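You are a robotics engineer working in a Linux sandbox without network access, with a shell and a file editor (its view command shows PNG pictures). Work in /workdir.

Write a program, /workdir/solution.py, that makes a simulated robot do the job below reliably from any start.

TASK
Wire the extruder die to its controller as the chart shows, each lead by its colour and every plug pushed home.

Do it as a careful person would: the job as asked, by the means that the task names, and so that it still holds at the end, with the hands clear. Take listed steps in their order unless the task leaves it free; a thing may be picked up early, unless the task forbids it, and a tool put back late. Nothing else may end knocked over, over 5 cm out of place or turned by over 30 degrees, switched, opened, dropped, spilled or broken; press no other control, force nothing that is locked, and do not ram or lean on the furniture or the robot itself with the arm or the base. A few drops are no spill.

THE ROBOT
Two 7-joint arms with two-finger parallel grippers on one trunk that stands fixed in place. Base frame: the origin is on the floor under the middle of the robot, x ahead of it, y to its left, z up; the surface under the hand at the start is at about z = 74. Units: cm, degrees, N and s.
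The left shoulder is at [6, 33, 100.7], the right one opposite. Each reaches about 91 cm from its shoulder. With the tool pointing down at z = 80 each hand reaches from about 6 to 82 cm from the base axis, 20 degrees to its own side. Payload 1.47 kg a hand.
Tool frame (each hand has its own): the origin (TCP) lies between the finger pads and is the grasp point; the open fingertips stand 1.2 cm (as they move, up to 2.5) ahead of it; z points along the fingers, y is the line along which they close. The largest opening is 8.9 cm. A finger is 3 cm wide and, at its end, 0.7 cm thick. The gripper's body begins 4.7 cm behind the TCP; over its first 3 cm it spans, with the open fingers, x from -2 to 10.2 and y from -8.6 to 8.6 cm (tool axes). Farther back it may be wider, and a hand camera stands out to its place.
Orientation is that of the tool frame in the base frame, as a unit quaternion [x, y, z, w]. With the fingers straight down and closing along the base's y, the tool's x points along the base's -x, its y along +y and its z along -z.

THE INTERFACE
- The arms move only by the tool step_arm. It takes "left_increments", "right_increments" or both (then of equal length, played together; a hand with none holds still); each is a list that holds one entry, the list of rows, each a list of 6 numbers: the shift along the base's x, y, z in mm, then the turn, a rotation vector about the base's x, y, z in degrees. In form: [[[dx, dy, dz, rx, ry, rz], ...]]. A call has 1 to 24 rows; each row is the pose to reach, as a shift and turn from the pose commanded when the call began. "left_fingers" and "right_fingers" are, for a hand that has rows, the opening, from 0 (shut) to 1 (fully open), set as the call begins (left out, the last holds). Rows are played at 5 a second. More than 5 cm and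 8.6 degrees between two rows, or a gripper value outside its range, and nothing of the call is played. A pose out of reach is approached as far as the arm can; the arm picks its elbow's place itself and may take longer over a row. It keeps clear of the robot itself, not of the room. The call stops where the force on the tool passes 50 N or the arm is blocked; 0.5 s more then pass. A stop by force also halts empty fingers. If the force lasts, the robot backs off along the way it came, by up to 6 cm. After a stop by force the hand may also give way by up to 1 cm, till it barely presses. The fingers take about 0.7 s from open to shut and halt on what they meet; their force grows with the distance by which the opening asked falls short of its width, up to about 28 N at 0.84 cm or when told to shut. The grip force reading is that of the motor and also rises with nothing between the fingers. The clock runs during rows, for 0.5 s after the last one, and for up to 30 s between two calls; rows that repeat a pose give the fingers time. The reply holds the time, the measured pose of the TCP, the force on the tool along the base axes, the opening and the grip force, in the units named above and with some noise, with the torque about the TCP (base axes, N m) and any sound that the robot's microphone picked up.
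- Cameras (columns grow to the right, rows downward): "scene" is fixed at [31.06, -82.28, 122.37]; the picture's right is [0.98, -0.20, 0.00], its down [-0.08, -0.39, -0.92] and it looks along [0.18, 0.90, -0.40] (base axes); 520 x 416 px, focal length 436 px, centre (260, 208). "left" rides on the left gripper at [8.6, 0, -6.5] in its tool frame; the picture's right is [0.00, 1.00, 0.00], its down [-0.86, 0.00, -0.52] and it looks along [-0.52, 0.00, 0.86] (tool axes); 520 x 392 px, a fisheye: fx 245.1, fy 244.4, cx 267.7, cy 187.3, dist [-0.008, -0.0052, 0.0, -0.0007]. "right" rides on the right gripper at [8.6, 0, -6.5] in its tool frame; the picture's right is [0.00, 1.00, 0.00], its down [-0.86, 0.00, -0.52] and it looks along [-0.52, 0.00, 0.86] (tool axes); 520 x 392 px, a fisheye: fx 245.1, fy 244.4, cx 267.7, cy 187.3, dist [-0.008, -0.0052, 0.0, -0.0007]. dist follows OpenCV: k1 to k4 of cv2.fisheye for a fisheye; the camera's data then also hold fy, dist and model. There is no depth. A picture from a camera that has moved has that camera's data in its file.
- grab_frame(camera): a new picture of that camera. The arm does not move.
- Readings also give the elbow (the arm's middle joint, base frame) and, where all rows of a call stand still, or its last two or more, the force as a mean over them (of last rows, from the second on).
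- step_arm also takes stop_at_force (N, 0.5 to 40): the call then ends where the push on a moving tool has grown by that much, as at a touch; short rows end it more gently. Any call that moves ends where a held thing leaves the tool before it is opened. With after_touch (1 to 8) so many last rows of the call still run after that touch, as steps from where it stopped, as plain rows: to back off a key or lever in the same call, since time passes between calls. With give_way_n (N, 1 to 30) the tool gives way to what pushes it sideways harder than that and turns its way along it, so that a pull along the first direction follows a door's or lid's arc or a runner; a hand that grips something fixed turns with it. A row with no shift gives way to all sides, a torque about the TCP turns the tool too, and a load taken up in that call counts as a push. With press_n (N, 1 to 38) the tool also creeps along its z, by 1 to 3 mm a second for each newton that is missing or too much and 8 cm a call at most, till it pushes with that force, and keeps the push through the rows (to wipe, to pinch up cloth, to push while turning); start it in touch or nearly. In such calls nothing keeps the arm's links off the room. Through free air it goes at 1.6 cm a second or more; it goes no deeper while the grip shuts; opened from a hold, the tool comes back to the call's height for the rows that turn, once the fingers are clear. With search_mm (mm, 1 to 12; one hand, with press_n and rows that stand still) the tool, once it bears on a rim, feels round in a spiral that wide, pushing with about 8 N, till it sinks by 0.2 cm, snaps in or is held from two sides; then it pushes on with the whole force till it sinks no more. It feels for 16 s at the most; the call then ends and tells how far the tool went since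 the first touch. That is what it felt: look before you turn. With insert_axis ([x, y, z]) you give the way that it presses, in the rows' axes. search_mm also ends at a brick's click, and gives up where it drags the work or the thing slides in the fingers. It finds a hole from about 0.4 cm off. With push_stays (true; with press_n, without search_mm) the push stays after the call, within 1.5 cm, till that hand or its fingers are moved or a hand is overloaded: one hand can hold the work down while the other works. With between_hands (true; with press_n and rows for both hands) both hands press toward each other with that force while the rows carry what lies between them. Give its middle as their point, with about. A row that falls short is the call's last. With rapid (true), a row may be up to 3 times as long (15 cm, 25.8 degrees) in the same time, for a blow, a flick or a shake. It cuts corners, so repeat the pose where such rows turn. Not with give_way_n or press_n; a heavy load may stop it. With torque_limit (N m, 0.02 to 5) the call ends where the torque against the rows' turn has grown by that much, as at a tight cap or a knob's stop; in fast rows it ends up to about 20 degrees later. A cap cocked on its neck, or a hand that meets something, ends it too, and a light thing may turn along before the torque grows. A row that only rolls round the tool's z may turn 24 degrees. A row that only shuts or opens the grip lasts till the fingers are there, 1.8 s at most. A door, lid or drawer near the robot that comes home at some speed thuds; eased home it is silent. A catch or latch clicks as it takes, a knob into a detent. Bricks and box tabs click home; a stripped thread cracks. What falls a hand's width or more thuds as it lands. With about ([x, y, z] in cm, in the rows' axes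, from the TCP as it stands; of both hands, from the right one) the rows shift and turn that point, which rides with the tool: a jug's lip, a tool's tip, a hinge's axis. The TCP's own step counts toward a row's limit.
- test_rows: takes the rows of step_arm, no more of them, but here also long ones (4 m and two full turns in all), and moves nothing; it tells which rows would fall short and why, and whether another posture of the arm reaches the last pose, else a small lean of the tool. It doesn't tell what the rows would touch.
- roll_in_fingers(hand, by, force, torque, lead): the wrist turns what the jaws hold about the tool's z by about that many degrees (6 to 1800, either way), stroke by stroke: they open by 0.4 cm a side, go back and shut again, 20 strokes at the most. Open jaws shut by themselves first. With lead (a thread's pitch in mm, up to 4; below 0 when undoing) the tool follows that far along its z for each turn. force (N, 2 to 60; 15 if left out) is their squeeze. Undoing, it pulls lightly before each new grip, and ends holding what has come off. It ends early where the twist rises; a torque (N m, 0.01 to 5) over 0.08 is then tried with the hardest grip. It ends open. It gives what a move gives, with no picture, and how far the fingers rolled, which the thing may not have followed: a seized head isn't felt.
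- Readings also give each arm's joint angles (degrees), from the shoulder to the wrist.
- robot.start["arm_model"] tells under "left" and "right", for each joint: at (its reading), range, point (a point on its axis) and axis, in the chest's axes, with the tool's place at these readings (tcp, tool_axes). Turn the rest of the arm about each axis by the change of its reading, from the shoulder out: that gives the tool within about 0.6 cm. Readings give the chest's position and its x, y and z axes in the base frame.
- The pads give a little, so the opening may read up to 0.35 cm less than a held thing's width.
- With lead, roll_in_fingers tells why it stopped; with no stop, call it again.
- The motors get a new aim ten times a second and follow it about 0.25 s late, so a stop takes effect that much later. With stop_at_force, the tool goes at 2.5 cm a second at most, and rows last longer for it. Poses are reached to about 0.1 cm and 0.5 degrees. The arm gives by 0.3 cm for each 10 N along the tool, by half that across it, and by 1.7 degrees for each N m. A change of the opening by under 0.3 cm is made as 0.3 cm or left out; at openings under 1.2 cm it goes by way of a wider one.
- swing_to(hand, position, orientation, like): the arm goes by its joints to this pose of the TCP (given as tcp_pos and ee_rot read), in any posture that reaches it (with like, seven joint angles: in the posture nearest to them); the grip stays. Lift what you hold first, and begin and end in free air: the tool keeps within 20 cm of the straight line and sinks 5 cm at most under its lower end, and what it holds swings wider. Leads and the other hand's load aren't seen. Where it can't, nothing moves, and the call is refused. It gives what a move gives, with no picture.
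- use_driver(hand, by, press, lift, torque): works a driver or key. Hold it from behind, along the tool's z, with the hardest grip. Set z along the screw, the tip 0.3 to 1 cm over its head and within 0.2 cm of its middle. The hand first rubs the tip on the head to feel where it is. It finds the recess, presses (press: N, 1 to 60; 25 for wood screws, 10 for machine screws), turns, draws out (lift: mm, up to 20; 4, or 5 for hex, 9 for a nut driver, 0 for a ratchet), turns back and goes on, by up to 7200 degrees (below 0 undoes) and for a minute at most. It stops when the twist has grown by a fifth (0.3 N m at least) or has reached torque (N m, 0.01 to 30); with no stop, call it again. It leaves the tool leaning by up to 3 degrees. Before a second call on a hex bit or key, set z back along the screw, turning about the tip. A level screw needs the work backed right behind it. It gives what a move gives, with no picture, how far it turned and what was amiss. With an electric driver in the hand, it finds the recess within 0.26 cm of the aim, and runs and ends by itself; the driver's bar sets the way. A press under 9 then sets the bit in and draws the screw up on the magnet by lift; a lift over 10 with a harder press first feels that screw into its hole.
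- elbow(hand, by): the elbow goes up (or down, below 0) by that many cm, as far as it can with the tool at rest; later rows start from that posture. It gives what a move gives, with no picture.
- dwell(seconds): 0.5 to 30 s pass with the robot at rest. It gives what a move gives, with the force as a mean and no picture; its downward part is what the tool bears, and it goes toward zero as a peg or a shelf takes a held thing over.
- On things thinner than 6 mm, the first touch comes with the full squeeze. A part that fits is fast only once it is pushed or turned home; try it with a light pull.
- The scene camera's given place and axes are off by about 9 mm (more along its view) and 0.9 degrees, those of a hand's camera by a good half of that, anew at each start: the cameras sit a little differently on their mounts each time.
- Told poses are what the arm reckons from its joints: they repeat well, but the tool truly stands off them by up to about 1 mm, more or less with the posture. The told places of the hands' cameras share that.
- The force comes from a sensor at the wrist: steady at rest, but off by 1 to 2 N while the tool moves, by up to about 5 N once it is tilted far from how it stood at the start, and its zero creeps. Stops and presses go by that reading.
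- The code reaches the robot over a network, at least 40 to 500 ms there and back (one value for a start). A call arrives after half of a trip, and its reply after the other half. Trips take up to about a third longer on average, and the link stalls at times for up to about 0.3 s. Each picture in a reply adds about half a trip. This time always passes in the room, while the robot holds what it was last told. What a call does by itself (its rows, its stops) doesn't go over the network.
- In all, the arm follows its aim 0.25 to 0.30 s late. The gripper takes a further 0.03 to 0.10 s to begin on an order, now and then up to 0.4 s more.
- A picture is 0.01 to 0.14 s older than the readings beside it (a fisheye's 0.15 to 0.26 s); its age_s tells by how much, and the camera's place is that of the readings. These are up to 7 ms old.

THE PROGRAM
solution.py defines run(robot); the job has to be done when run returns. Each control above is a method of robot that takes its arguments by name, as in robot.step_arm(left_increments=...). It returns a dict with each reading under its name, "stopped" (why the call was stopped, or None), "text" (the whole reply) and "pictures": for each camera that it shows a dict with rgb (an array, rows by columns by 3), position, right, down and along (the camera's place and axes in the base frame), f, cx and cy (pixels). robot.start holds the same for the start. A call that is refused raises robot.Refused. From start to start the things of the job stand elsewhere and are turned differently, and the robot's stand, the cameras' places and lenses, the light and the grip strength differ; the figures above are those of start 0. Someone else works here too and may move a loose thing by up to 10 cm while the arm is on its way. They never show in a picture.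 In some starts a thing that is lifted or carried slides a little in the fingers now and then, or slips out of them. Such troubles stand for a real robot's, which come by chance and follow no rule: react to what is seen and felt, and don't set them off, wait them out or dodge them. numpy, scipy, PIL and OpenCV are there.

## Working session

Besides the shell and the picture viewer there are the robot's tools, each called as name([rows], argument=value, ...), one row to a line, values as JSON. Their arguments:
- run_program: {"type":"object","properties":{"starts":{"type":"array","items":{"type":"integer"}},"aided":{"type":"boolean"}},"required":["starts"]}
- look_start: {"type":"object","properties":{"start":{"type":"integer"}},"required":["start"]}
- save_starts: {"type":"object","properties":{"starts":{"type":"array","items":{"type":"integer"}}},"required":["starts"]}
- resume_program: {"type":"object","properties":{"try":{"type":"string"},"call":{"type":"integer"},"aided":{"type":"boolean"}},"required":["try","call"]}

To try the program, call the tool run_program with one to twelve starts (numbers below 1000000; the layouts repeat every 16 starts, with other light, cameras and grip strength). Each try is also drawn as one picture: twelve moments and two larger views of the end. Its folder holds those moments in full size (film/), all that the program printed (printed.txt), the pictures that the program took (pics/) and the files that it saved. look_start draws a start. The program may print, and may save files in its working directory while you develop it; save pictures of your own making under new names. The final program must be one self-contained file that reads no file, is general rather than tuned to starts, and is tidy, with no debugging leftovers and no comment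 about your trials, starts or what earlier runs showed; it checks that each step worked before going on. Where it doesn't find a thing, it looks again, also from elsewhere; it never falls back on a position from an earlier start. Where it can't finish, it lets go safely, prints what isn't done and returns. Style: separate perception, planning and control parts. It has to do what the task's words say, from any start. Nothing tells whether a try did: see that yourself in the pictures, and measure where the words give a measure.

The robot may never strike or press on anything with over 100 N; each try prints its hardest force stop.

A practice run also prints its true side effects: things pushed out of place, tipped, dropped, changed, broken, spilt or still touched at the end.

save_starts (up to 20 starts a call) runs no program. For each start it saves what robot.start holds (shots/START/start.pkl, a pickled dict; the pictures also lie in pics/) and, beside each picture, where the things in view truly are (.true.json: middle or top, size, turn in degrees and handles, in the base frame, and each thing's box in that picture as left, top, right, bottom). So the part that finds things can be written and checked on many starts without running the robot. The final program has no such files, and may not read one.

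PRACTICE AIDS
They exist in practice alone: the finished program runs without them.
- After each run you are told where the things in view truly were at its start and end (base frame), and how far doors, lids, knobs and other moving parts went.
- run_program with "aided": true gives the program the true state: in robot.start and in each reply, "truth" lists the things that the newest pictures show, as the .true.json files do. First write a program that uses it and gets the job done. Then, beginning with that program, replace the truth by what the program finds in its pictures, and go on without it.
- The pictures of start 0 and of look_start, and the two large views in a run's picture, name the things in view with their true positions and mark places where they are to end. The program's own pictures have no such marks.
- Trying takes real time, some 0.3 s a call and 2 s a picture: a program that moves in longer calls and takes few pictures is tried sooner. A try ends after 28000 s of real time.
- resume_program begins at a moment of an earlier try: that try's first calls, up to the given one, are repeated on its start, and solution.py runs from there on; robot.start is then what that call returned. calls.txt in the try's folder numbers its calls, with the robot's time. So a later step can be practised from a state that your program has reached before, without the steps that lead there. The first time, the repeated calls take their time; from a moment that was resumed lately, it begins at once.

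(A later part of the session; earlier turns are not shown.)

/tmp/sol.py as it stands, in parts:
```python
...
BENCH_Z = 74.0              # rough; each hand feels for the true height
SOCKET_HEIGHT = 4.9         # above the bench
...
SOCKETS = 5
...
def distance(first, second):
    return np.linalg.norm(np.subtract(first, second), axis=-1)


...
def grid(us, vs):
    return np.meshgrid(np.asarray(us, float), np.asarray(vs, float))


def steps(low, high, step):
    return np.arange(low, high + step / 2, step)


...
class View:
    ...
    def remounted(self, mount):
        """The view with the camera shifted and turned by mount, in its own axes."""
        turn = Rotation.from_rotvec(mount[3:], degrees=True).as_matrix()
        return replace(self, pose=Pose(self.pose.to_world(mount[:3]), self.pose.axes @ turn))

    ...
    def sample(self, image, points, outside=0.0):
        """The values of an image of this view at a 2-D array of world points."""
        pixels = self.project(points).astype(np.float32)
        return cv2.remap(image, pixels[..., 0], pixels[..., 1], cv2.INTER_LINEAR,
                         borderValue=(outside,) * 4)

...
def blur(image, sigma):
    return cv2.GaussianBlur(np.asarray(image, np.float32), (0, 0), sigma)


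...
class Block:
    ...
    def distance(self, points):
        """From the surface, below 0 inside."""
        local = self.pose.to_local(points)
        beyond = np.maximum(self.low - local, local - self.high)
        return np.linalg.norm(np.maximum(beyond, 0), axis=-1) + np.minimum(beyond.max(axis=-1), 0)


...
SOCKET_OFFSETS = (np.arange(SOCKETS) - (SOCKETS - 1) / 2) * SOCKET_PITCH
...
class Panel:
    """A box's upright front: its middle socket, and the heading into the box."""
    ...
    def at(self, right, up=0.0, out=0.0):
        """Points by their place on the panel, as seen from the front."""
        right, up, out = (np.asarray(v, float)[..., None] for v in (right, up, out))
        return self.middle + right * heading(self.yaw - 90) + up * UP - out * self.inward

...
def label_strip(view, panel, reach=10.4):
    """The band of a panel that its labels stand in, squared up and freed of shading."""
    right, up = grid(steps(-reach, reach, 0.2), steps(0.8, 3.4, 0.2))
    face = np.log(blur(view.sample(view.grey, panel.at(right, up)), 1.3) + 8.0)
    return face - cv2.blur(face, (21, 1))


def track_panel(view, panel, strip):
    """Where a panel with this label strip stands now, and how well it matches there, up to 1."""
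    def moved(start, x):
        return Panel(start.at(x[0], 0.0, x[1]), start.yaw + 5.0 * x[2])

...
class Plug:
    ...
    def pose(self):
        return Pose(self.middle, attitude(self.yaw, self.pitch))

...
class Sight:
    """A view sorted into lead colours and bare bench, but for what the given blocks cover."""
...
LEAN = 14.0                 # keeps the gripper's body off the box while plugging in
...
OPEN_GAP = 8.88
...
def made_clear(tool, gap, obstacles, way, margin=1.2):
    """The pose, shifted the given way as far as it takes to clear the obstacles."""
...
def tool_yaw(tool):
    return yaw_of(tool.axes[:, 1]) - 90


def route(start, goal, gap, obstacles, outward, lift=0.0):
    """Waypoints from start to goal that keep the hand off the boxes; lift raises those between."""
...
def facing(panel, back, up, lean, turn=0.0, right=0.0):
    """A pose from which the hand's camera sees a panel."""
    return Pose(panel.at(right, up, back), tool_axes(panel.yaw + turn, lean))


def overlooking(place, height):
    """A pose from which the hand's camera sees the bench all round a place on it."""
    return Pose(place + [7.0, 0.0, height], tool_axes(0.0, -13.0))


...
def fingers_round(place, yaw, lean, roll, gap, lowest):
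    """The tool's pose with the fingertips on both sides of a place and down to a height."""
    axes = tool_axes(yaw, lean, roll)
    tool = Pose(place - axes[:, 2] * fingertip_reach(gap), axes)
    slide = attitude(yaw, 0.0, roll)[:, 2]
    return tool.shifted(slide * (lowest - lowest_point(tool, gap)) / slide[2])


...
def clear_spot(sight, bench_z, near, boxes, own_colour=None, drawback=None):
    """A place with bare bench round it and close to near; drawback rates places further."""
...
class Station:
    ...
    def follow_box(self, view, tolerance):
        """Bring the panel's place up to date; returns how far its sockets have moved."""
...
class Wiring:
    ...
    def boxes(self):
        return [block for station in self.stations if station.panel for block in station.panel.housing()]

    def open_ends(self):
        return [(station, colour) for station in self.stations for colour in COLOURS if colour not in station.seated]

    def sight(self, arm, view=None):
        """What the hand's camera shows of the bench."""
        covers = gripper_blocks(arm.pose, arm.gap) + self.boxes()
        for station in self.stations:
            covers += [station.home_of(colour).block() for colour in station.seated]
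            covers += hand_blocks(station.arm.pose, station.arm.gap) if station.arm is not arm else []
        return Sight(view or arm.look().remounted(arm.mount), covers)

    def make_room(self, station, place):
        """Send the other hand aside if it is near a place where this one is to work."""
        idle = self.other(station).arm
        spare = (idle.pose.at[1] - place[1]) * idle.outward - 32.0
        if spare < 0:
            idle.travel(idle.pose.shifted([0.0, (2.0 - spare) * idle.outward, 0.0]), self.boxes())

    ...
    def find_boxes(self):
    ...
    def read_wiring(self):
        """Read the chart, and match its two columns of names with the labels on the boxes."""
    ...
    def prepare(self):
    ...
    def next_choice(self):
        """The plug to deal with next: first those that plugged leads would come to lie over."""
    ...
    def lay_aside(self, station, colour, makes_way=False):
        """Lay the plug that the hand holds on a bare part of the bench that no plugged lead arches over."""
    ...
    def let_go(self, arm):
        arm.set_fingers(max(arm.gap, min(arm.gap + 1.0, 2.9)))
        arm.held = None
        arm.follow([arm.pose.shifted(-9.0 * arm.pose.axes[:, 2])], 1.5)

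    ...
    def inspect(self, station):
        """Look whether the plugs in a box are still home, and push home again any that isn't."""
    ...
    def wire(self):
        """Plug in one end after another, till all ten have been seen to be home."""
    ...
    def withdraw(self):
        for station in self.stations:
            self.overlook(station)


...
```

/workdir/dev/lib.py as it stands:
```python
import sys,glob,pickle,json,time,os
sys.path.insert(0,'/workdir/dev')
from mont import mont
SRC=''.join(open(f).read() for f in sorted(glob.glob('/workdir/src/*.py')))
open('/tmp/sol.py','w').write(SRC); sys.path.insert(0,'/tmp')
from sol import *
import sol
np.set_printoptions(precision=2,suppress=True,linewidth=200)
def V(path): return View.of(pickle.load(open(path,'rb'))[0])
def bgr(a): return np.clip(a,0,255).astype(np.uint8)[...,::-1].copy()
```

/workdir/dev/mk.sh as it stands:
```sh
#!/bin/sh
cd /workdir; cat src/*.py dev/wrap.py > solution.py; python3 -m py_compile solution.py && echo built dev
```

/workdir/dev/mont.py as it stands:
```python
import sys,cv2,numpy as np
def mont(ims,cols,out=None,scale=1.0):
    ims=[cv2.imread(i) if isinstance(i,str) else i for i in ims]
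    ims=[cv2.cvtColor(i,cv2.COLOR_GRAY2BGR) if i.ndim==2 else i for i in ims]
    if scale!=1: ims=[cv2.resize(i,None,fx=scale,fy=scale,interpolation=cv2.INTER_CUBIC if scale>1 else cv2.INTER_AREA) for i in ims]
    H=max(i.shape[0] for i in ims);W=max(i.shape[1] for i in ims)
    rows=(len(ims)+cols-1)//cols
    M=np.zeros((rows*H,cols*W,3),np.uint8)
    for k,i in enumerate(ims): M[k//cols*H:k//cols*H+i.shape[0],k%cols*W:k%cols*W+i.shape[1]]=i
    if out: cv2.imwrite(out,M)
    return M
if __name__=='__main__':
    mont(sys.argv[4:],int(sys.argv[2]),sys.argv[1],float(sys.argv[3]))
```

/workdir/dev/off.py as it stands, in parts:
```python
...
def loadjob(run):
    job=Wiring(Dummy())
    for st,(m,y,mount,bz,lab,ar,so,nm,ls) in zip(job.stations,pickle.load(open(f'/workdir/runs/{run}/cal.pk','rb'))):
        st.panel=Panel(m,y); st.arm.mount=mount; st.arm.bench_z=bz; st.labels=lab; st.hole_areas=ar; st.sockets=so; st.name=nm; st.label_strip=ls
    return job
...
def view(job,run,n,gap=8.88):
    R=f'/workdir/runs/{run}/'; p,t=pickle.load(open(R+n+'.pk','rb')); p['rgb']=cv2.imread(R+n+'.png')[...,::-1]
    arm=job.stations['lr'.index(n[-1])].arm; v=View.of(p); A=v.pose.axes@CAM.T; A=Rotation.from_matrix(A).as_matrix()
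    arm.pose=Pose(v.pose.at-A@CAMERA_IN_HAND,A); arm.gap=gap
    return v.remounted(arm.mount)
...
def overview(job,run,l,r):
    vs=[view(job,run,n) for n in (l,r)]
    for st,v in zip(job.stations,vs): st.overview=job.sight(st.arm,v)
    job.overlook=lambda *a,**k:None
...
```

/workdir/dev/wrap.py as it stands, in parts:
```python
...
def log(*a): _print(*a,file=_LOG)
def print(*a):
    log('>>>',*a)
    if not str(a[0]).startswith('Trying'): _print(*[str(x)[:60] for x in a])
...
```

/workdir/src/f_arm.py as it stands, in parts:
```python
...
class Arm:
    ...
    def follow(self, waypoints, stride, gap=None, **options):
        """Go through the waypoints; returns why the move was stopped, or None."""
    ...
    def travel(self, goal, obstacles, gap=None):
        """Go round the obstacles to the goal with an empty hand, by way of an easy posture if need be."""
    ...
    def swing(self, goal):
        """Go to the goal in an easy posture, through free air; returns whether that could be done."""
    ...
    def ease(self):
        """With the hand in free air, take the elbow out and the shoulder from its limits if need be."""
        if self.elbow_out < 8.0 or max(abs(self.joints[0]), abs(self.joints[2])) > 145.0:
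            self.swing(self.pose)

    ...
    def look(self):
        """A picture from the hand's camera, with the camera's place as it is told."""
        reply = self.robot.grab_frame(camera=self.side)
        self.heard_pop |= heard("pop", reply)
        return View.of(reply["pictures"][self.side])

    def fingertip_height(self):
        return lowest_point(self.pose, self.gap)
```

View /tmp/m.png

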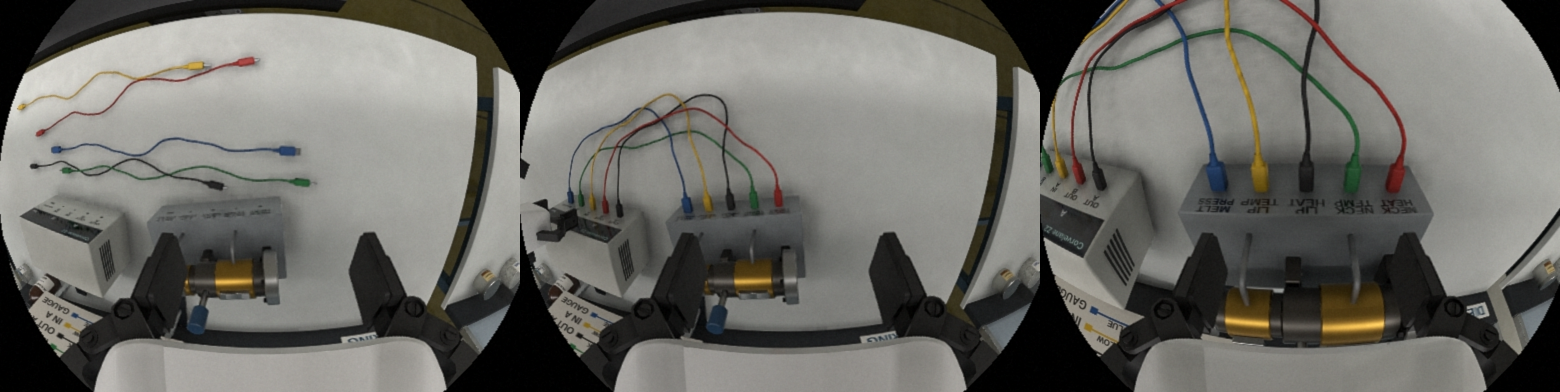

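```bash
cd /workdir/dev && cat t_track.py | head -30; sed -n 1,30p off.py
```

```text
from lib import *
R='/workdir/runs/011_start4/'
cal=pickle.load(open(R+'cal.pk','rb'))
def VV(n,mount):
    p,t=pickle.load(open(R+n+'.pk','rb')); p['rgb']=cv2.imread(R+n+'.png')[...,::-1]; return View.of(p).remounted(mount),t
for (m,y,mount,*_),ref,names,nm in ((cal[0],'v012l',['v022l','v060l','v085l','v113l','v151l','v211l','v313l'],'extruder die'),(cal[1],'v029r',['v039r','v047r','v086r','v114r','v139r','v152r','v212r','v266r','v314r'],'heater controller')):
    P=Panel(m,y); strip=label_strip(VV(ref,mount)[0],P)
    for n in names:
        if not os.path.exists(R+n+'.pk'): continue
        v,t=VV(n,mount); t0=time.time(); Q,s=track_panel(v,P,strip)
        T=[x for x in t or [] if x['name']==nm]
        print(n,Q.middle-P.middle,'%.2f'%(Q.yaw-P.yaw),'score %.2f'%s,'%.1fs'%(time.time()-t0),T and (np.array(T[0]['centre'])-6.5*heading(T[0]['yaw']+90)-P.middle,round(T[0]['yaw']+90-P.yaw,1)))
from lib import *
class Dummy:
    start=pickle.load(open('/workdir/shots/0/start.pkl','rb'))
def loadjob(run):
    job=Wiring(Dummy())
    for st,(m,y,mount,bz,lab,ar,so,nm,ls) in zip(job.stations,pickle.load(open(f'/workdir/runs/{run}/cal.pk','rb'))):
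        st.panel=Panel(m,y); st.arm.mount=mount; st.arm.bench_z=bz; st.labels=lab; st.hole_areas=ar; st.sockets=so; st.name=nm; st.label_strip=ls
    return job
CAM=np.array([[0,1,0],[-0.857,0,-0.515],[-0.515,0,0.857]]).T
def view(job,run,n,gap=8.88):
    R=f'/workdir/runs/{run}/'; p,t=pickle.load(open(R+n+'.pk','rb')); p['rgb']=cv2.imread(R+n+'.png')[...,::-1]
    arm=job.stations['lr'.index(n[-1])].arm; v=View.of(p); A=v.pose.axes@CAM.T; A=Rotation.from_matrix(A).as_matrix()
    arm.pose=Pose(v.pose.at-A@CAMERA_IN_HAND,A); arm.gap=gap
    return v.remounted(arm.mount)
def P(p): return f'{p.colour} {p.middle} y{p.yaw:.0f}'
def G(g): return g and f'{g.kind} gap{g.gap:.1f} c{g.cost:.2f} y{wrap(tool_yaw(g.tool)):.0f} roll{np.degrees(np.arcsin(g.tool.axes[2,1])):.0f} {g.place}'
def overview(job,run,l,r):
    vs=[view(job,run,n) for n in (l,r)]
    for st,v in zip(job.stations,vs): st.overview=job.sight(st.arm,v)
    job.overlook=lambda *a,**k:None
if __name__=='__main__':
    job=loadjob(sys.argv[1]); overview(job,*sys.argv[1:4])
    for k,st in enumerate(job.stations): st.seated=set(sys.argv[4+k].split(','))-{''} if len(sys.argv)>4 else set()
    overview(job,*sys.argv[1:4]); t=time.time()
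    for c in job.wanted_plugs(): print(c.station.name,P(c.plug),G(c.grip))
    print('%.1fs'%(time.time()-t)); c=job.next_choice(); print('->',c.station.name,P(c.plug),G(c.grip),c.makes_way)
```

```bash
cd /workdir/dev && cat lib.py | head; cat > t_strip.py <<'E'
from off import *
import lib,re
for lo,hi in ((0.8,3.4),(1.2,3.4),(1.4,3.4),(1.4,3.8)):
  def ls(view,panel,reach=10.4):
    right, up = grid(steps(-reach, reach, 0.2), steps(lo,hi, 0.2))
    face = np.log(blur(view.sample(view.grey, panel.at(right, up)), 1.3) + 8.0)
    return face - cv2.blur(face, (21, 1))
  track_panel.__globals__['label_strip']=ls
  print(lo,hi)
  for run in ('015_start70','015_start51','015_start57','015_start68'):
    job=loadjob(run); L=open(f'/workdir/runs/{run}/log.txt').read()
    names=re.findall(r'PIC (v\d+[lr])\n    track',L)
    out=''
    for k,st in enumerate(job.stations):
        ns=[n for n in names if n[-1]=='lr'[k]]
        vs=[view(job,run,n) for n in ns]; vs=[v for v in vs if v.pose.at[2]>105]
        strip=ls(vs[0],st.panel); R=[track_panel(v,st.panel,strip) for v in vs[1::2]]
        out+=' | min %.2f last %.2f dev %.2f'%(min(r[1] for r in R),R[-1][1],max(distance(r[0].at(SOCKET_OFFSETS),st.panel.at(SOCKET_OFFSETS)).max() for r in R))
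    print(run,out)
E
python3 t_strip.py
```

```text
import sys,glob,pickle,json,time,os
sys.path.insert(0,'/workdir/dev')
from mont import mont
SRC=''.join(open(f).read() for f in sorted(glob.glob('/workdir/src/*.py')))
open('/tmp/sol.py','w').write(SRC); sys.path.insert(0,'/tmp')
from sol import *
import sol
np.set_printoptions(precision=2,suppress=True,linewidth=200)
def V(path): return View.of(pickle.load(open(path,'rb'))[0])
def bgr(a): return np.clip(a,0,255).astype(np.uint8)[...,::-1].copy()
0.8 3.4
015_start70  | min 0.65 last 0.68 dev 0.12 | min 0.86 last 0.86 dev 0.22
015_start51  | min 0.87 last 0.89 dev 0.28 | min 0.86 last 0.92 dev 0.08
015_start57  | min 0.80 last 0.85 dev 0.33 | min 0.89 last 0.92 dev 0.16
015_start68  | min 0.79 last 0.85 dev 0.21 | min 0.93 last 0.93 dev 0.35
1.2 3.4
015_start70  | min 0.67 last 0.71 dev 0.14 | min 0.89 last 0.89 dev 0.21
015_start51  | min 0.89 last 0.91 dev 0.27 | min 0.88 last 0.94 dev 0.07
015_start57  | min 0.82 last 0.87 dev 0.33 | min 0.91 last 0.94 dev 0.14
015_start68  | min 0.81 last 0.87 dev 0.23 | min 0.94 last 0.94 dev 0.36
1.4 3.4
015_start70  | min 0.69 last 0.73 dev 0.14 | min 0.89 last 0.89 dev 0.21
015_start51  | min 0.89 last 0.91 dev 0.27 | min 0.89 last 0.94 dev 0.08
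015_start57  | min 0.83 last 0.88 dev 0.33 | min 0.92 last 0.95 dev 0.15
015_start68  | min 0.83 last 0.88 dev 0.22 | min 0.94 last 0.94 dev 0.36
1.4 3.8
015_start70  | min 0.69 last 0.73 dev 0.18 | min 0.89 last 0.89 dev 0.20
015_start51  | min 0.89 last 0.91 dev 0.28 | min 0.88 last 0.93 dev 0.08
015_start57  | min 0.80 last 0.87 dev 0.32 | min 0.91 last 0.94 dev 0.15
015_start68  | min 0.83 last 0.87 dev 0.21 | min 0.93 last 0.93 dev 0.36
```

```bash
cd /workdir/dev && cat > t_strip.py <<'E'
from off import *
import lib,re
for lo,hi,sg in ((1.2,3.4,1.3),(1.2,3.4,1.8),(1.2,2.8,1.3)):
  def ls(view,panel,reach=10.4):
    right, up = grid(steps(-reach, reach, 0.2), steps(lo,hi, 0.2))
    face = np.log(blur(view.sample(view.grey, panel.at(right, up)), sg) + 8.0)
    return face - cv2.blur(face, (21, 1))
  track_panel.__globals__['label_strip']=ls
  print(lo,hi,sg)
  for run in ('015_start70','015_start51','015_start57','015_start68'):
    job=loadjob(run); L=open(f'/workdir/runs/{run}/log.txt').read()
    names=re.findall(r'PIC (v\d+[lr])\n    track',L)
    out=''
    for k,st in enumerate(job.stations):
        ns=[n for n in names if n[-1]=='lr'[k]]
        first=[n for n in re.findall(r'PIC (v\d+[lr])',L) if n[-1]=='lr'[k] and n<ns[0]]
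        vs=[view(job,run,n) for n in ns]; vs=[v for v in vs if v.pose.at[2]>105]
        strip=ls(view(job,run,first[-3]),st.panel); R=[track_panel(v,st.panel,strip) for v in vs[1::3]]
        out+=' | min %.2f last %.2f dev %.2f'%(min(r[1] for r in R),R[-1][1],max(distance(r[0].at(SOCKET_OFFSETS),st.panel.at(SOCKET_OFFSETS)).max() for r in R))
    print(run,out)
E
python3 t_strip.py
```

```text
1.2 3.4 1.3
015_start70  | min 0.75 last 0.81 dev 20.79 | min 0.74 last 0.74 dev 21.39
015_start51  | min 0.77 last 0.83 dev 16.51 | min 0.85 last 0.86 dev 17.90
015_start57  | min 0.69 last 0.69 dev 16.00 | min 0.74 last 0.77 dev 13.44
015_start68  | min 0.79 last 0.79 dev 15.43 | min 0.73 last 0.73 dev 16.60
1.2 3.4 1.8
015_start70  | min 0.77 last 0.77 dev 20.81 | min 0.81 last 0.81 dev 21.16
015_start51  | min 0.82 last 0.86 dev 11.86 | min 0.86 last 0.88 dev 17.98
015_start57  | min 0.76 last 0.77 dev 9.79 | min 0.77 last 0.79 dev 12.84
015_start68  | min 0.84 last 0.86 dev 15.40 | min 0.76 last 0.76 dev 17.53
1.2 2.8 1.3
015_start70  | min 0.76 last 0.76 dev 20.85 | min 0.79 last 0.81 dev 20.51
015_start51  | min 0.79 last 0.81 dev 17.48 | min 0.79 last 0.80 dev 18.34
015_start57  | min 0.73 last 0.75 dev 9.76 | min 0.73 last 0.77 dev 14.73
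015_start68  | min 0.76 last 0.80 dev 15.60 | min 0.74 last 0.74 dev 14.83
```

```bash
cd /workdir/dev && cat > t_strip.py <<'E'
from off import *
import lib,re
for lo,hi,sg in ((1.2,3.4,1.3),):
  def ls(view,panel,reach=10.4):
    right, up = grid(steps(-reach, reach, 0.2), steps(lo,hi, 0.2))
    face = np.log(blur(view.sample(view.grey, panel.at(right, up)), sg) + 8.0)
    return face - cv2.blur(face, (21, 1))
  track_panel.__globals__['label_strip']=ls
  def spurious(view,panel,strip):
    best=0
    for out in steps(-12,12,0.3):
      for turn in steps(-6,6,0.5):
        c=Panel(panel.at(0,0,out),panel.yaw+5*turn); m=cv2.matchTemplate(ls(view,c,22.4),strip,cv2.TM_CCOEFF_NORMED)[0]
        if abs(out)<1.6: m[52:69]=0
        best=max(best,m.max())
    return best
  for run in ('015_start70','015_start51','015_start57','015_start68'):
    job=loadjob(run); L=open(f'/workdir/runs/{run}/log.txt').read()
    names=re.findall(r'PIC (v\d+[lr])\n    track',L)
    for k,st in enumerate(job.stations):
        ns=[n for n in names if n[-1]=='lr'[k]]
        first=[n for n in re.findall(r'PIC (v\d+[lr])',L) if n[-1]=='lr'[k] and n<ns[0]]
        vs=[view(job,run,n) for n in ns]; near=[v for v in vs if v.pose.at[2]<105]; vs=[v for v in vs if v.pose.at[2]>105]
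        out=''
        for src in (view(job,run,first[-4]),vs[0]):
          strip=ls(src,st.panel); R=[track_panel(v,st.panel,strip) for v in vs[1::4]+vs[-1:]+near[-1:]]
          out+=' | min %.2f near %.2f dev %.2f spur %.2f'%(min(r[1] for r in R[:-1]),R[-1][1],max(distance(r[0].at(SOCKET_OFFSETS),st.panel.at(SOCKET_OFFSETS)).max() for r in R),spurious(vs[-1],st.panel,strip))
        print(run,k,out)
E
python3 t_strip.py
```

```text
015_start70 0  | min 0.82 near 0.89 dev 0.26 spur 0.66 | min 0.71 near 0.76 dev 0.39 spur 0.56
015_start70 1  | min 0.89 near 0.95 dev 0.13 spur 0.75 | min 0.90 near 0.93 dev 0.21 spur 0.77
015_start51 0  | min 0.86 near 0.87 dev 0.37 spur 0.70 | min 0.89 near 0.89 dev 0.27 spur 0.76
015_start51 1  | min 0.93 near 0.96 dev 0.20 spur 0.78 | min 0.93 near 0.94 dev 0.20 spur 0.79
015_start57 0  | min 0.83 near 0.88 dev 0.16 spur 0.72 | min 0.82 near 0.81 dev 0.27 spur 0.71
015_start57 1  | min 0.93 near 0.95 dev 0.13 spur 0.77 | min 0.92 near 0.93 dev 0.14 spur 0.79
015_start68 0  | min 0.83 near 0.87 dev 0.17 spur 0.74 | min 0.81 near 0.83 dev 0.23 spur 0.71
015_start68 1  | min 0.93 near 0.95 dev 0.27 spur 0.80 | min 0.94 near 0.96 dev 0.46 spur 0.80
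```

```bash
cd /workdir && cat > dev/ed.py <<'E'
def sub(path, old, new):
    path='/workdir/src/'+[p for p in __import__('os').listdir('/workdir/src') if p.startswith(path)][0]
    s=open(path).read()
    assert s.count(old)==1, (path, old, s.count(old))
    open(path,'w').write(s.replace(old,new))
E
python3 - <<'E'
import sys; sys.path.insert(0,'dev')
from ed import sub
sub('b','steps(0.8, 3.4, 0.2)','steps(1.2, 3.4, 0.2)')
sub('g','''MOST_ATTEMPTS = 36
''','''MOST_ATTEMPTS = 36
CLOSE_STANCE = (3.0, 11.0, 8.0, 0.0)    # back, up, lean and turn of a hand that looks down on a box's plugs
''')
sub('g','''    def overlook(self, station, shift=(0.0, 0.0), tolerance=0.3):
        """Take an overview of the bench before a box, and follow the box if it has been moved."""
        arm = station.arm
        for _ in range(3):
            place = station.panel.middle + [shift[0] - 16.0, (9.0 + shift[1]) * arm.outward, -SOCKET_HEIGHT]
            pose = overlooking(place, 33.0)
            self.make_room(station, pose.at)
            if distance(arm.pose.at, pose.at) > 0.5 or arm.gap < OPEN_GAP - 1.0:
                arm.travel(pose, self.boxes(), OPEN_GAP)
            view = arm.look().remounted(arm.mount)
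            if station.label_strip is None or any(shift) or station.follow_box(view, tolerance) < 2.0:
                break
        station.overview = self.sight(arm, view)
''','''    def rise_over(self, station, shift=(0.0, 0.0)):
        """Bring the open hand high over the bench before its box."""
        arm = station.arm
        place = station.panel.middle + [shift[0] - 16.0, (9.0 + shift[1]) * arm.outward, -SOCKET_HEIGHT]
        pose = overlooking(place, 33.0)
        self.make_room(station, pose.at)
        if distance(arm.pose.at, pose.at) > 0.5 or arm.gap < OPEN_GAP - 1.0:
            arm.travel(pose, self.boxes(), OPEN_GAP)
            arm.ease()

    def overlook(self, station, shift=(0.0, 0.0)):
        """Take an overview of the bench before a box, and follow the box if it has been moved."""
        self.rise_over(station, shift)
        station.overview = self.sight(station.arm)
        if station.label_strip is not None and not any(shift) and station.follow_box(station.overview.view, 0.6):
            self.survey(station)
            self.rise_over(station)
            station.overview = self.sight(station.arm)

    def face(self, station, back, up, lean, turn):
        """A view of a box's panel, with the camera's place as it is told."""
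        arm = station.arm
        pose = facing(station.panel, back, up, lean, turn * arm.outward)
        pose = made_clear(pose, OPEN_GAP, self.boxes(), -station.panel.inward)
        self.make_room(station, pose.at)
        arm.travel(pose, self.boxes(), OPEN_GAP)
        return arm.look()

    def survey(self, station):
        """Look at a box from close by, following it if it has been moved; returns the view."""
        for _ in range(3):
            view = self.face(station, *CLOSE_STANCE).remounted(station.arm.mount)
            if station.follow_box(view, 0.25) < 1.0:
                break
        return view
''')
sub('g','''fingers_round(spot, 0.0, LEAN, 0.0, 1.4, BENCH_Z + height)''','''fingers_round(spot, 0.0, 0.0, 0.0, 1.4, BENCH_Z + height)''')
sub('g','''        stances = ((14, 14, 18, 0), (6, 10, 26, 0), (7, 7, 12, -15), (5, 5, 14, 15), (8, 8, 12, 50))
        for back, up, lean, turn in stances:
            pose = facing(station.panel, back, up, lean, turn * arm.outward)
            pose = made_clear(pose, OPEN_GAP, self.boxes(), -station.panel.inward)
            arm.follow(route(arm.pose, pose, OPEN_GAP, self.boxes(), arm.outward), arm.FAST, OPEN_GAP)
            views.append(arm.look())
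''','''        for stance in ((14, 14, 18, 0), (6, 10, 26, 0), (7, 7, 12, -15), (5, 5, 14, 15), (8, 8, 12, 50), CLOSE_STANCE):
            views.append(self.face(station, *stance))
''')
sub('g','''        if len(holes) < 15 or len({socket for _, socket, _ in holes}) < SOCKETS:
''','''        in_last_view = sum(view == len(views) - 1 for view, _, _ in holes)
        if len(holes) < 15 or in_last_view < 2 or len({socket for _, socket, _ in holes}) < SOCKETS:
''')
sub('g','''label_strip(views[0].remounted(arm.mount), station.panel)''','''label_strip(views[-1].remounted(arm.mount), station.panel)''')
sub('g','''            self.overlook(station, tolerance=1.0)
            station.label_strip = label_strip(station.overview.view, station.panel)
''','''            self.rise_over(station)
''')
sub('g','''            yaw = grip.kind == "hook" and 90.0 * arm.outward or tool_yaw(grip.tool)
''','''            yaw = 90.0 * arm.outward if grip.kind == "hook" else tool_yaw(grip.tool)
''')
sub('g','''    def sight(self, arm, view=None):
''','''    def sight(self, arm):
''')
sub('g','''        return Sight(view or arm.look().remounted(arm.mount), covers)''','''        return Sight(arm.look().remounted(arm.mount), covers)''')
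sub('g','''        try:
            if arm.held is not None:
                self.lay_aside(station, plug.colour)
        except Setback as setback:
            print(f"While the {plug.colour} plug was laid down, {setback}.")
        if arm.held is not None or arm.fingertip_height() < arm.bench_z + 8.0:
            self.let_go(arm)
''','''        was_holding = arm.held is not None
        try:
            if was_holding:
                self.lay_aside(station, plug.colour)
        except Setback as setback:
            print(f"While the {plug.colour} plug was laid down, {setback}.")
        if arm.held is not None or arm.fingertip_height() < arm.bench_z + 8.0:
            self.let_go(arm)
        if was_holding:
            retried(self.survey, station)
''')
sub('g','''        arm = station.arm
        pose = made_clear(facing(station.panel, 3.0, 11.0, 8.0), OPEN_GAP, self.boxes(), -station.panel.inward)
        self.make_room(station, pose.at)
        arm.travel(pose, self.boxes(), OPEN_GAP)
        view = arm.look().remounted(arm.mount)
        station.follow_box(view, 1.0)
''','''        arm, view = station.arm, self.survey(station)
''')
sub('g','''                for station in self.stations:
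                    station.arm.heard_pop = False
                for station in self.stations:
                    self.inspect(station)
            if self.open_ends():
                choice = self.next_choice()
''','''                for arm in arms:
                    arm.heard_pop = False
                for station in self.stations:
                    retried(self.inspect, station)
            if self.open_ends():
                choice = retried(self.next_choice, tries=2)
''')
sub('g','''        for station in self.stations:
            self.overlook(station)


def retried''','''        """Lift both hands clear of the work."""
        for station in self.stations:
            try:
                if station.panel:
                    retried(self.rise_over, station)
            except Setback as setback:
                print(f"Not done: the {station.arm.side} hand isn't withdrawn, as {setback}.")


def retried''')
sub('g','''        job.prepare()
        job.wire()
        job.withdraw()
    except Setback as setback:
        print(f"Stopping: {setback}.")
''','''        job.prepare()
        job.wire()
    except Setback as setback:
        print(f"Stopping: {setback}.")
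    job.withdraw()
''')
sub('g','''    def prepare(self):
        self.find_boxes()
        for station in self.stations:
            self.overlook(station)
            self.make_room(station, station.panel.middle)
            retried(self.feel_bench, station)
            retried(self.measure_panel, station)
            self.rise_over(station)
        self.read_wiring()
''','''    def prepare(self):
        retried(self.find_boxes)
        for station in self.stations:
            for step in (self.feel_bench, self.measure_panel, self.rise_over):
                retried(step, station)
        retried(self.read_wiring)
''')
sub('g','''        arm = station.arm
        spot = clear_spot(station.overview, BENCH_Z, station.panel.at(-8.0 * arm.outward, 0.0, 14.0), self.boxes())
''','''        arm = station.arm
        self.overlook(station)
        spot = clear_spot(station.overview, BENCH_Z, station.panel.at(-8.0 * arm.outward, 0.0, 14.0), self.boxes())
        self.make_room(station, spot)
''')
sub('f','''            self.swing(free_air)
            self.go''','''            self.swing(free_air)
            self.go''')
E
sh dev/mk.sh
```

```text
built dev
```

run_program(starts=[96,97,98,101,103,104])

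```text
start 96: the program ran to its end; ended at 609 s after 273 calls; force stops 0; side effects: none; picture: runs/016_start96/film.png
truly, at the start (base frame, cm): yellow lead middle [31.9, 10.9, 74.3]; yellow plug middle [30.3, 37.2, 74.6], turned 3.0 degrees; yellow plug middle [33.2, -15.4, 74.6], turned -179.0 degrees; red lead middle [32.9, 0.4, 74.4]; red plug middle [28.3, 26.3, 74.6], turned 7.0 degrees; red plug middle [34.7, -25.4, 74.6], turned -173.0 degrees; blue lead middle [32.3, -6.1, 74.2]; blue plug middle [27.7, 19.0, 74.6], turned 4.0 degrees; blue plug middle [38.6, -31.1, 74.6], turned -168.0 degrees; green lead middle [49.8, 12.0, 74.2]; green plug middle [48.0, 38.2, 74.6], turned 4.0 degrees; green plug middle [51.8, -14.2, 74.6], turned -176.0 degrees; black lead middle [38.8, -2.4, 74.2]; black plug middle [35.0, 23.4, 74.6], turned 9.0 degrees; black plug middle [42.8, -28.2, 74.6], turned -171.0 degrees; extruder die middle [61.5, 21.6, 85.7], turned -85.0 degrees
truly, at the end (base frame, cm): yellow lead middle [42.2, 3.1, 76.1]; yellow plug middle [54.2, 16.9, 78.9], turned -85.0 degrees; yellow plug middle [54.7, -11.1, 78.9], turned -96.0 degrees; red lead middle [43.5, 11.0, 76.4]; red plug middle [52.9, 28.8, 78.9], turned -84.0 degrees; red plug middle [55.3, -7.2, 78.9], turned -95.0 degrees; blue lead middle [43.0, -2.8, 76.3]; blue plug middle [54.3, 12.9, 78.9], turned -85.0 degrees; blue plug middle [54.1, -19.1, 78.9], turned -96.0 degrees; green lead middle [45.0, 10.0, 75.1]; green plug middle [53.5, 24.9, 78.9], turned -85.0 degrees; green plug middle [51.9, -13.2, 74.6], turned -175.0 degrees; black lead middle [42.9, 10.2, 76.2]; black plug middle [53.6, 20.9, 78.9], turned -85.0 degrees; black plug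 middle [55.7, -3.2, 78.9], turned -96.0 degrees; heater controller middle [62.8, -11.9, 81.2], turned -96.0 degrees
Stopping: no plug that is still wanted was found within reac
Not done: the green lead isn't plugged into the controller o

start 97: the program ran to its end; ended at 868 s after 351 calls; force stops 0; side effects: none; picture: runs/016_start97/film.png
truly, at the start (base frame, cm): yellow lead middle [28.1, 1.8, 74.2]; yellow plug middle [31.4, 27.7, 74.6], turned -4.0 degrees; yellow plug middle [24.6, -24.4, 74.6], turned 172.0 degrees; red lead middle [30.4, 1.7, 74.3]; red plug middle [27.4, 27.4, 74.6], turned -1.0 degrees; red plug middle [31.9, -24.1, 74.6], turned -178.0 degrees; blue lead middle [43.5, 6.4, 74.2]; blue plug middle [39.5, 32.2, 74.6], turned 9.0 degrees; blue plug middle [47.5, -19.3, 74.6], turned -171.0 degrees; green lead middle [49.6, 1.9, 74.3]; green plug middle [46.5, 27.6, 74.6], turned 3.0 degrees; green plug middle [55.3, -23.7, 74.6], turned -171.0 degrees; black lead middle [49.8, 12.8, 74.3]; black plug middle [48.4, 38.7, 74.6], turned 5.0 degrees; black plug middle [54.2, -11.8, 74.6], turned -148.0 degrees; extruder die middle [60.3, 23.8, 85.7], turned -86.0 degrees
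truly, at the end (base frame, cm): yellow lead middle [42.7, 8.6, 76.4]; yellow plug middle [52.9, 19.3, 78.9], turned -86.0 degrees; yellow plug middle [57.2, -4.5, 78.9], turned -95.0 degrees; red lead middle [43.4, 13.4, 76.9]; red plug middle [51.8, 31.3, 78.9], turned -86.0 degrees; red plug middle [57.3, -0.5, 78.9], turned -95.0 degrees; blue lead middle [42.8, 1.6, 76.0]; blue plug middle [52.9, 15.3, 78.9], turned -86.0 degrees; blue plug middle [56.1, -12.4, 78.9], turned -96.0 degrees; green lead middle [45.0, 8.5, 75.8]; green plug middle [52.3, 27.3, 78.9], turned -86.0 degrees; green plug middle [56.7, -8.5, 78.9], turned -96.0 degrees; black lead middle [42.3, 13.0, 76.1]; black plug middle [52.4, 23.3, 78.9], turned -86.0 degrees; black plug middle [57.7, 3.5, 78.9], turned -95.0 degrees; heater controller middle [64.8, -5.3, 81.2], turned -95.0 degrees

start 98: the program ran to its end; ended at 762 s after 344 calls; force stops 0; side effects: none; picture: runs/016_start98/film.png
truly, at the start (base frame, cm): yellow lead middle [36.1, 13.1, 74.2]; yellow plug middle [33.7, 39.2, 74.6], turned 5.0 degrees; yellow plug middle [38.6, -13.0, 74.6], turned -177.0 degrees; red lead middle [40.8, 20.2, 74.3]; red plug middle [45.8, 45.3, 74.6], turned -10.0 degrees; red plug middle [36.3, -4.7, 74.6], turned 179.0 degrees; blue lead middle [54.0, 12.4, 74.5]; blue plug middle [50.7, 38.7, 74.6], turned 12.0 degrees; blue plug middle [61.9, -12.1, 74.6], turned -169.0 degrees; green lead middle [61.2, 26.1, 74.3]; green plug middle [64.7, 52.1, 74.6], turned -8.0 degrees; green plug middle [55.3, 0.8, 74.6], turned 171.0 degrees; black lead middle [59.2, 24.0, 74.2]; black plug middle [58.5, 49.8, 74.6], turned -1.0 degrees; black plug middle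 [58.9, -1.9, 74.6], turned 165.0 degrees
truly, at the end (base frame, cm): yellow lead middle [52.4, 19.9, 76.2]; yellow plug middle [64.3, 32.9, 78.9], turned -97.0 degrees; yellow plug middle [65.3, 6.2, 78.9], turned -98.0 degrees; red lead middle [44.9, 18.0, 74.5]; red plug middle [45.4, 43.3, 74.6], turned -7.0 degrees; red plug middle [36.1, -4.4, 74.6], turned 137.0 degrees; blue lead middle [52.8, 13.4, 76.1]; blue plug middle [63.5, 29.0, 78.9], turned -97.0 degrees; blue plug middle [64.1, -1.7, 78.9], turned -97.0 degrees; green lead middle [57.8, 22.7, 75.5]; green plug middle [63.7, 47.9, 74.6], turned -20.0 degrees; green plug middle [64.9, 2.3, 78.9], turned -98.0 degrees; black lead middle [53.3, 25.4, 75.9]; black plug middle [64.5, 36.9, 78.9], turned -97.0 degrees; black plug middle [66.0, 14.2, 78.9], turned -97.0 degrees; heater controller middle [73.0, 5.3, 81.2], turned -97.0 degrees
Not done: the red lead isn't plugged into the die on the lef
Not done: the green lead isn't plugged into the die on the l
Not done: the red lead isn't plugged into the controller on

start 101: the program ran to its end; ended at 652 s after 347 calls; force stops 1, the hardest at 50 N; side effects: none; picture: runs/016_start101/film.png
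truly, at the start (base frame, cm): yellow lead middle [34.3, -0.1, 74.2]; yellow plug middle [37.8, 26.0, 74.6], turned -8.0 degrees; yellow plug middle [30.7, -26.2, 74.6], turned 172.0 degrees; red lead middle [41.8, -5.2, 74.2]; red plug middle [43.8, 20.8, 74.6], turned -4.0 degrees; red plug middle [39.9, -31.2, 74.6], turned 176.0 degrees; blue lead middle [48.7, 1.3, 74.4]; blue plug middle [46.6, 26.9, 74.6], turned 2.0 degrees; blue plug middle [50.8, -24.3, 74.6], turned -178.0 degrees; green lead middle [49.5, -4.8, 74.3]; green plug middle [51.5, 20.6, 74.6], turned -9.0 degrees; green plug middle [45.7, -29.8, 74.6], turned 168.0 degrees; black lead middle [53.9, -5.7, 74.2]; black plug middle [54.8, 20.3, 74.6], turned -2.0 degrees; black plug middle [53.1, -31.8, 74.6], turned 178.0 degrees; extruder die middle [68.0, 14.5, 85.7], turned -69.0 degrees
truly, at the end (base frame, cm): yellow lead middle [34.3, -0.1, 74.2]; yellow plug middle [37.8, 26.0, 74.6], turned -8.0 degrees; yellow plug middle [30.7, -26.2, 74.6], turned 172.0 degrees; red lead middle [41.3, -6.7, 74.2]; red plug middle [42.9, 19.1, 74.6], turned -14.0 degrees; red plug middle [39.7, -32.4, 74.6], turned 176.0 degrees; blue lead middle [40.1, -5.9, 74.5]; blue plug middle [43.6, 6.5, 74.6], turned -73.0 degrees; blue plug middle [51.3, -24.7, 74.6], turned -176.0 degrees; green lead middle [48.2, -4.1, 75.2]; green plug middle [59.3, 15.4, 78.9], turned -68.0 degrees; green plug middle [45.9, -29.5, 74.6], turned 170.0 degrees; black lead middle [53.8, -5.8, 74.2]; black plug middle [54.8, 20.2, 74.6], turned -3.0 degrees; black plug middle [53.1, -31.8, 74.6], turned 178.0 degrees; extruder die middle [68.0, 14.5, 85.7], turned -69.0 degrees
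Not done: the red lead isn't plugged into the die on the lef
Not done: the black lead isn't plugged into the die on the l
Not done: the yellow lead isn't plugged into the die on the 
Not done: the blue lead isn't plugged into the die on the le
Not done: the red lead isn't plugged into the controller on 
Not done: the black lead isn't plugged into the controller o
Not done: the green lead isn't plugged into the controller o
Not done: the yellow lead isn't plugged into the controller 
Not done: the blue lead isn't plugged into the controller on

start 103: the program ran to its end; ended at 581 s after 240 calls; force stops 0; side effects: none; picture: runs/016_start103/film.png
truly, at the start (base frame, cm): yellow lead middle [39.9, -7.2, 74.2]; yellow plug middle [38.4, 19.0, 74.6], turned 3.0 degrees; yellow plug middle [41.5, -33.5, 74.6], turned -177.0 degrees; red lead middle [47.4, 1.2, 74.2]; red plug middle [47.0, 27.3, 74.6], turned 1.0 degrees; red plug middle [47.9, -24.9, 74.6], turned -179.0 degrees; blue lead middle [51.1, -0.1, 74.2]; blue plug middle [50.3, 25.9, 74.6], turned 2.0 degrees; blue plug middle [52.1, -26.1, 74.6], turned -178.0 degrees; green lead middle [57.2, 6.7, 74.2]; green plug middle [57.0, 33.0, 74.6], turned 1.0 degrees; green plug middle [57.5, -19.6, 74.6], turned -179.0 degrees; black lead middle [60.3, -0.8, 74.2]; black plug middle [60.8, 25.3, 74.6], turned -1.0 degrees; black plug middle [60.0, -26.9, 74.6], turned 179.0 degrees
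truly, at the end (base frame, cm): yellow lead middle [51.7, 5.6, 76.4]; yellow plug middle [63.5, 18.0, 78.9], turned -95.0 degrees; yellow plug middle [64.8, -8.7, 78.9], turned -95.0 degrees; red lead middle [53.9, 12.8, 76.9]; red plug middle [64.2, 29.9, 78.9], turned -93.0 degrees; red plug middle [64.9, -4.7, 78.9], turned -95.0 degrees; blue lead middle [52.3, -0.4, 76.0]; blue plug middle [62.9, 14.1, 78.9], turned -95.0 degrees; blue plug middle [64.0, -16.6, 78.9], turned -95.0 degrees; green lead middle [55.5, 6.9, 76.0]; green plug middle [64.2, 26.0, 78.9], turned -95.0 degrees; green plug middle [64.5, -12.7, 78.9], turned -94.0 degrees; black lead middle [52.1, 10.9, 75.9]; black plug middle [63.5, 22.1, 78.9], turned -95.0 degrees; black plug middle [65.2, -0.7, 78.9], turned -94.0 degrees; heater controller middle [72.5, -9.3, 81.2], turned -94.0 degrees

start 104: the program ran to its end; ended at 540 s after 226 calls; force stops 0; side effects: none; picture: runs/016_start104/film.png
truly, at the start (base frame, cm): yellow lead middle [33.7, 8.4, 74.2]; yellow plug middle [34.5, 34.7, 74.6], turned -2.0 degrees; yellow plug middle [32.9, -17.9, 74.6], turned 178.0 degrees; red lead middle [38.7, 0.9, 74.3]; red plug middle [33.8, 26.5, 74.6], turned 11.0 degrees; red plug middle [43.6, -24.7, 74.6], turned -169.0 degrees; blue lead middle [45.5, 15.2, 74.2]; blue plug middle [45.6, 41.2, 74.6], turned 0.0 degrees; blue plug middle [45.4, -10.9, 74.6], turned 180.0 degrees; green lead middle [55.0, 18.3, 74.3]; green plug middle [58.1, 43.9, 74.6], turned -8.0 degrees; green plug middle [51.6, -7.2, 74.6], turned 175.0 degrees; black lead middle [54.7, 6.3, 74.2]; black plug middle [54.4, 31.5, 74.6], turned -9.0 degrees; black plug middle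 [54.8, -18.9, 74.6], turned -180.0 degrees; heater controller middle [68.2, -3.1, 81.2], turned -79.0 degrees
truly, at the end (base frame, cm): yellow lead middle [48.8, 9.3, 76.3]; yellow plug middle [60.9, 23.8, 78.9], turned -94.0 degrees; yellow plug middle [60.7, -4.5, 78.9], turned -79.0 degrees; red lead middle [50.8, 17.1, 77.0]; red plug middle [61.3, 35.8, 78.9], turned -93.0 degrees; red plug middle [59.7, -0.6, 78.9], turned -79.0 degrees; blue lead middle [50.4, 3.3, 76.1]; blue plug middle [60.4, 19.8, 78.9], turned -93.0 degrees; blue plug middle [61.9, -12.4, 78.9], turned -79.0 degrees; green lead middle [53.4, 11.3, 76.7]; green plug middle [61.3, 31.7, 78.9], turned -93.0 degrees; green plug middle [61.4, -8.4, 78.9], turned -80.0 degrees; black lead middle [48.5, 15.2, 75.8]; black plug middle [60.9, 27.8, 78.9], turned -93.0 degrees; black plug middle [58.9, 3.3, 78.9], turned -79.0 degrees; heater controller middle [68.2, -3.1, 81.2], turned -79.0 degrees
```

```bash
cd /workdir; cp -r src bak/src_016; sh dev/sum.sh 016_start96 016_start98 016_start101 | sed 's/ [0-9]*:swing//g' | tr '\n' '|' | sed 's/|##/\n##/g' | cut -c1-2600
```

```text
## 016_start96|6:swing|54 d bla 35,23 y98 OK |69 c bla 42,-25 y-85 (nosink) OK 0.34,0.04,-0.08|84 d gre 48,38 y94 body(c1.17 r0) lay47,39|96 d gre 47,38 y93 body(c1.26 r0) lay47,39|108 d gre 47,38 y93 body(c1.25 r0) lay47,39|120 d gre 47,39 y93 OK |135 c red 35,-25 y-83 (nosink) OK 0.53,-0.10,0.11|151 d red 28,26 y96 OK |166 c yel 33,-15 y-89 (nosink) OK -0.03,-0.06,-0.24|184 d yel 31,31 y103 OK |199 d blu 28,19 y90 OK |214 c blu 39,-31 y-80 OK 0.24,0.04,-0.04 <247 no plug that is still wanted was found within reach.> TRACK0.88,0.1,-0.3,-0.0 <270 Stopping: no plug that is still wanted was found within reach.>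 <273 Not done: the green lead isn't plugged into the controller on the right.>|END real 1042 s, clock 609, calls 273, pics 73
## 016_start98|25:swing|52 c gre 55,1 y-100 body(c1.81 r0) lay50,-0|65 d blu 51,38 y101 OK |82 c bla 59,-2 y-105 body(c1.22 r10) lay53,-8|95 d bla 59,44 y89 body(c1.67 r0) lay55,45 TRACK0.91,0.27,-0.05,-0.3|107 d bla 56,45 y89 body(c1.50 r0) lay52,47|119 d bla 52,46 y89 body(c1.56 r0) lay56,46|131 d bla 56,46 y88 body(c1.59 r0) lay52,46|143 d bla 52,46 y87 body(c1.55 r0) lay56,46|155 d bla 57,46 y81 body(c1.59 r0) lay53,46|167 d bla 53,46 y81 body(c1.55 r0) lay57,46|179 d bla 57,46 y79 body(c1.68 r0) lay53,46|191 d bla 53,46 y78 body(c1.68 r0) lay57,45|203 d bla 58,45 y70 body(c1.61 r0) lay54,47|215 d bla 54,46 y72 (nosink) OK |229 c bla 54,-5 y-97 body(c1.47 r0) lay52,-5|242 c bla 52,-5 y-96 OK |261 c gre 50,1 y-91 OK |276 c blu 61,-12 y-77 body(c1.13 r0) lay61,-13|289 c blu 61,-13 y-76 (nosink) OK |304 c red 36,-4 y-92 body(c1.79 r0) lay34,-7|317 d yel 34,39 y95 OK |331 c yel 38,-8 y-97 OK  <344 Not done: the red lead isn't plugged into the die on the left.> <344 Not done: the green lead isn't plugged into the die on the left.> <344 Not done: the red lead isn't plugged into the controller on the right.>|END real 1266 s, clock 762, calls 344, pics 83
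## 016_start101|7:swing TRACK0.61,-5.48,-4.97,-20.1|60 d gre 52,20 y81 OK 0.50,-0.08,-0.02 TRACK0.68,-1.3,4.17,-0.6|75 d bla 55,21 y88 hook(c2.94 r0) TRACK0.69,-1.27,4.15,-0.9|84 d bla 55,20 y88 hook(c3.04 r0) TRACK0.69,-1.33,4.09,-0.3|93 d bla 55,20 y88 hook(c3.14 r0) TRACK0.65,-1.27,4.28,-0.3|102 d blu 47,27 y92 <109 the left hand was stopped with the plug: it fell short.> lay45,10 TRACK0.66,-1.11,4.18,-0.2|120 d blu 45,11 y21 body(c1.18 r0) lay43,7 TRACK0.67,-1.19,4.01,-0.5|136 d bla 55,20 y88 cable(c3.16 r0) <141 the fingers closed to 0.00 cm at the black plug.> TRACK0.66,-1.26,4.21,-0.3|146 d bla 55,20 y87 cable(c3.23 r0) <151 the fingers closed to 0.00 cm at the black plug.> TRACK0.6,9.52,0.65,-18.0|156 d blu 43,6 y15 body(c1.64 r0) lay42,3 TRACK0.66,-1.23,4.21,-0.6|171 d blu 42,4 y10 body(c1.66 r0) lay41,0 TRACK0.68,-1.25,4.26,-0.3|186 d blu 41,1 y7 body(c1.65 r0) lay41,-3 TRACK0.68,-1.22,4.23,-0.3|201 d blu 40,-2 y2 body(c1.60 r0) lay40,-5 TRACK0.66,-1.24,4.19,-0.2|216 d blu 40,-5 y-4 223:HARDSTOP <223 the left hand was stopped with the plug: stopped in row 19 (left hand): the force on the too> lay44,6 TRACK0.68,-1.29,4.19,-0.7 TRACK0.97,0.26,0.13,-0.5|233 d bla 55,20 y87 hook(c3.24 r0) TRACK0.68,-1.24,4.21,-0.2|242 d bla 55,20 y87 hook(c3.31 r0) <246 something is under the fingers at the black plug.> TRACK0.6,8.41,0.59,-25.8|252 d blu 44,6 y20 body(c1.65 r0) lay40,9 TRACK0.68,-1.17,4.17,-0.8|266 d blu 40,9 y20 <274 the left hand was stopped with the plug: it fell short.> lay43,5 TRACK0.68,-1.23,4.16,-0.2|284 d blu 43,5 y14 body(c1.44 r0) lay42,9 TRACK0.63,8.4,5.27,-35.3 TRACK0.97,0.27,0.07,-0.6|298 d bla 55,20 y87 cable(c3.33 r0) <303 the fingers closed to 0.00 cm at the black plug.> TRACK0.68,-1.26,4.28,-0.6|308 d blu 42,9 y15 body(c1.44 r0) lay41,8 TRACK0.69,-1.19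,4.16,0.0 TRACK0.97,0.27,0.12,-0.7|322 d blu 41,8 y14 <330 the left hand was stopped with the plug: it fell short.> lay44,7 TRACK0.67,-1.3,4.24,0.0 TRACK0.97,0.31,0.07,-0.7|340 d bla 55,20 y88 hook(c3.33 r0) <347 Not done: the red lead isn't plugged into the die on the left.> <347 Not done: the black lead isn't plugged into the die on the left.> <347 Not done: the yellow lead isn't plugged into the die on the left.> <347 Not done: the blue lead isn't plugged into the die on the left.> <347 Not done: the red lead isn't plugged into the controller on the right.> <347 Not done: the black lead isn't plugged into the controller on the right.> <347 Not done: the green lead isn't plugged into the controller on the right.> <347 Not done: the yellow lead isn't plugged into the controller on th
```

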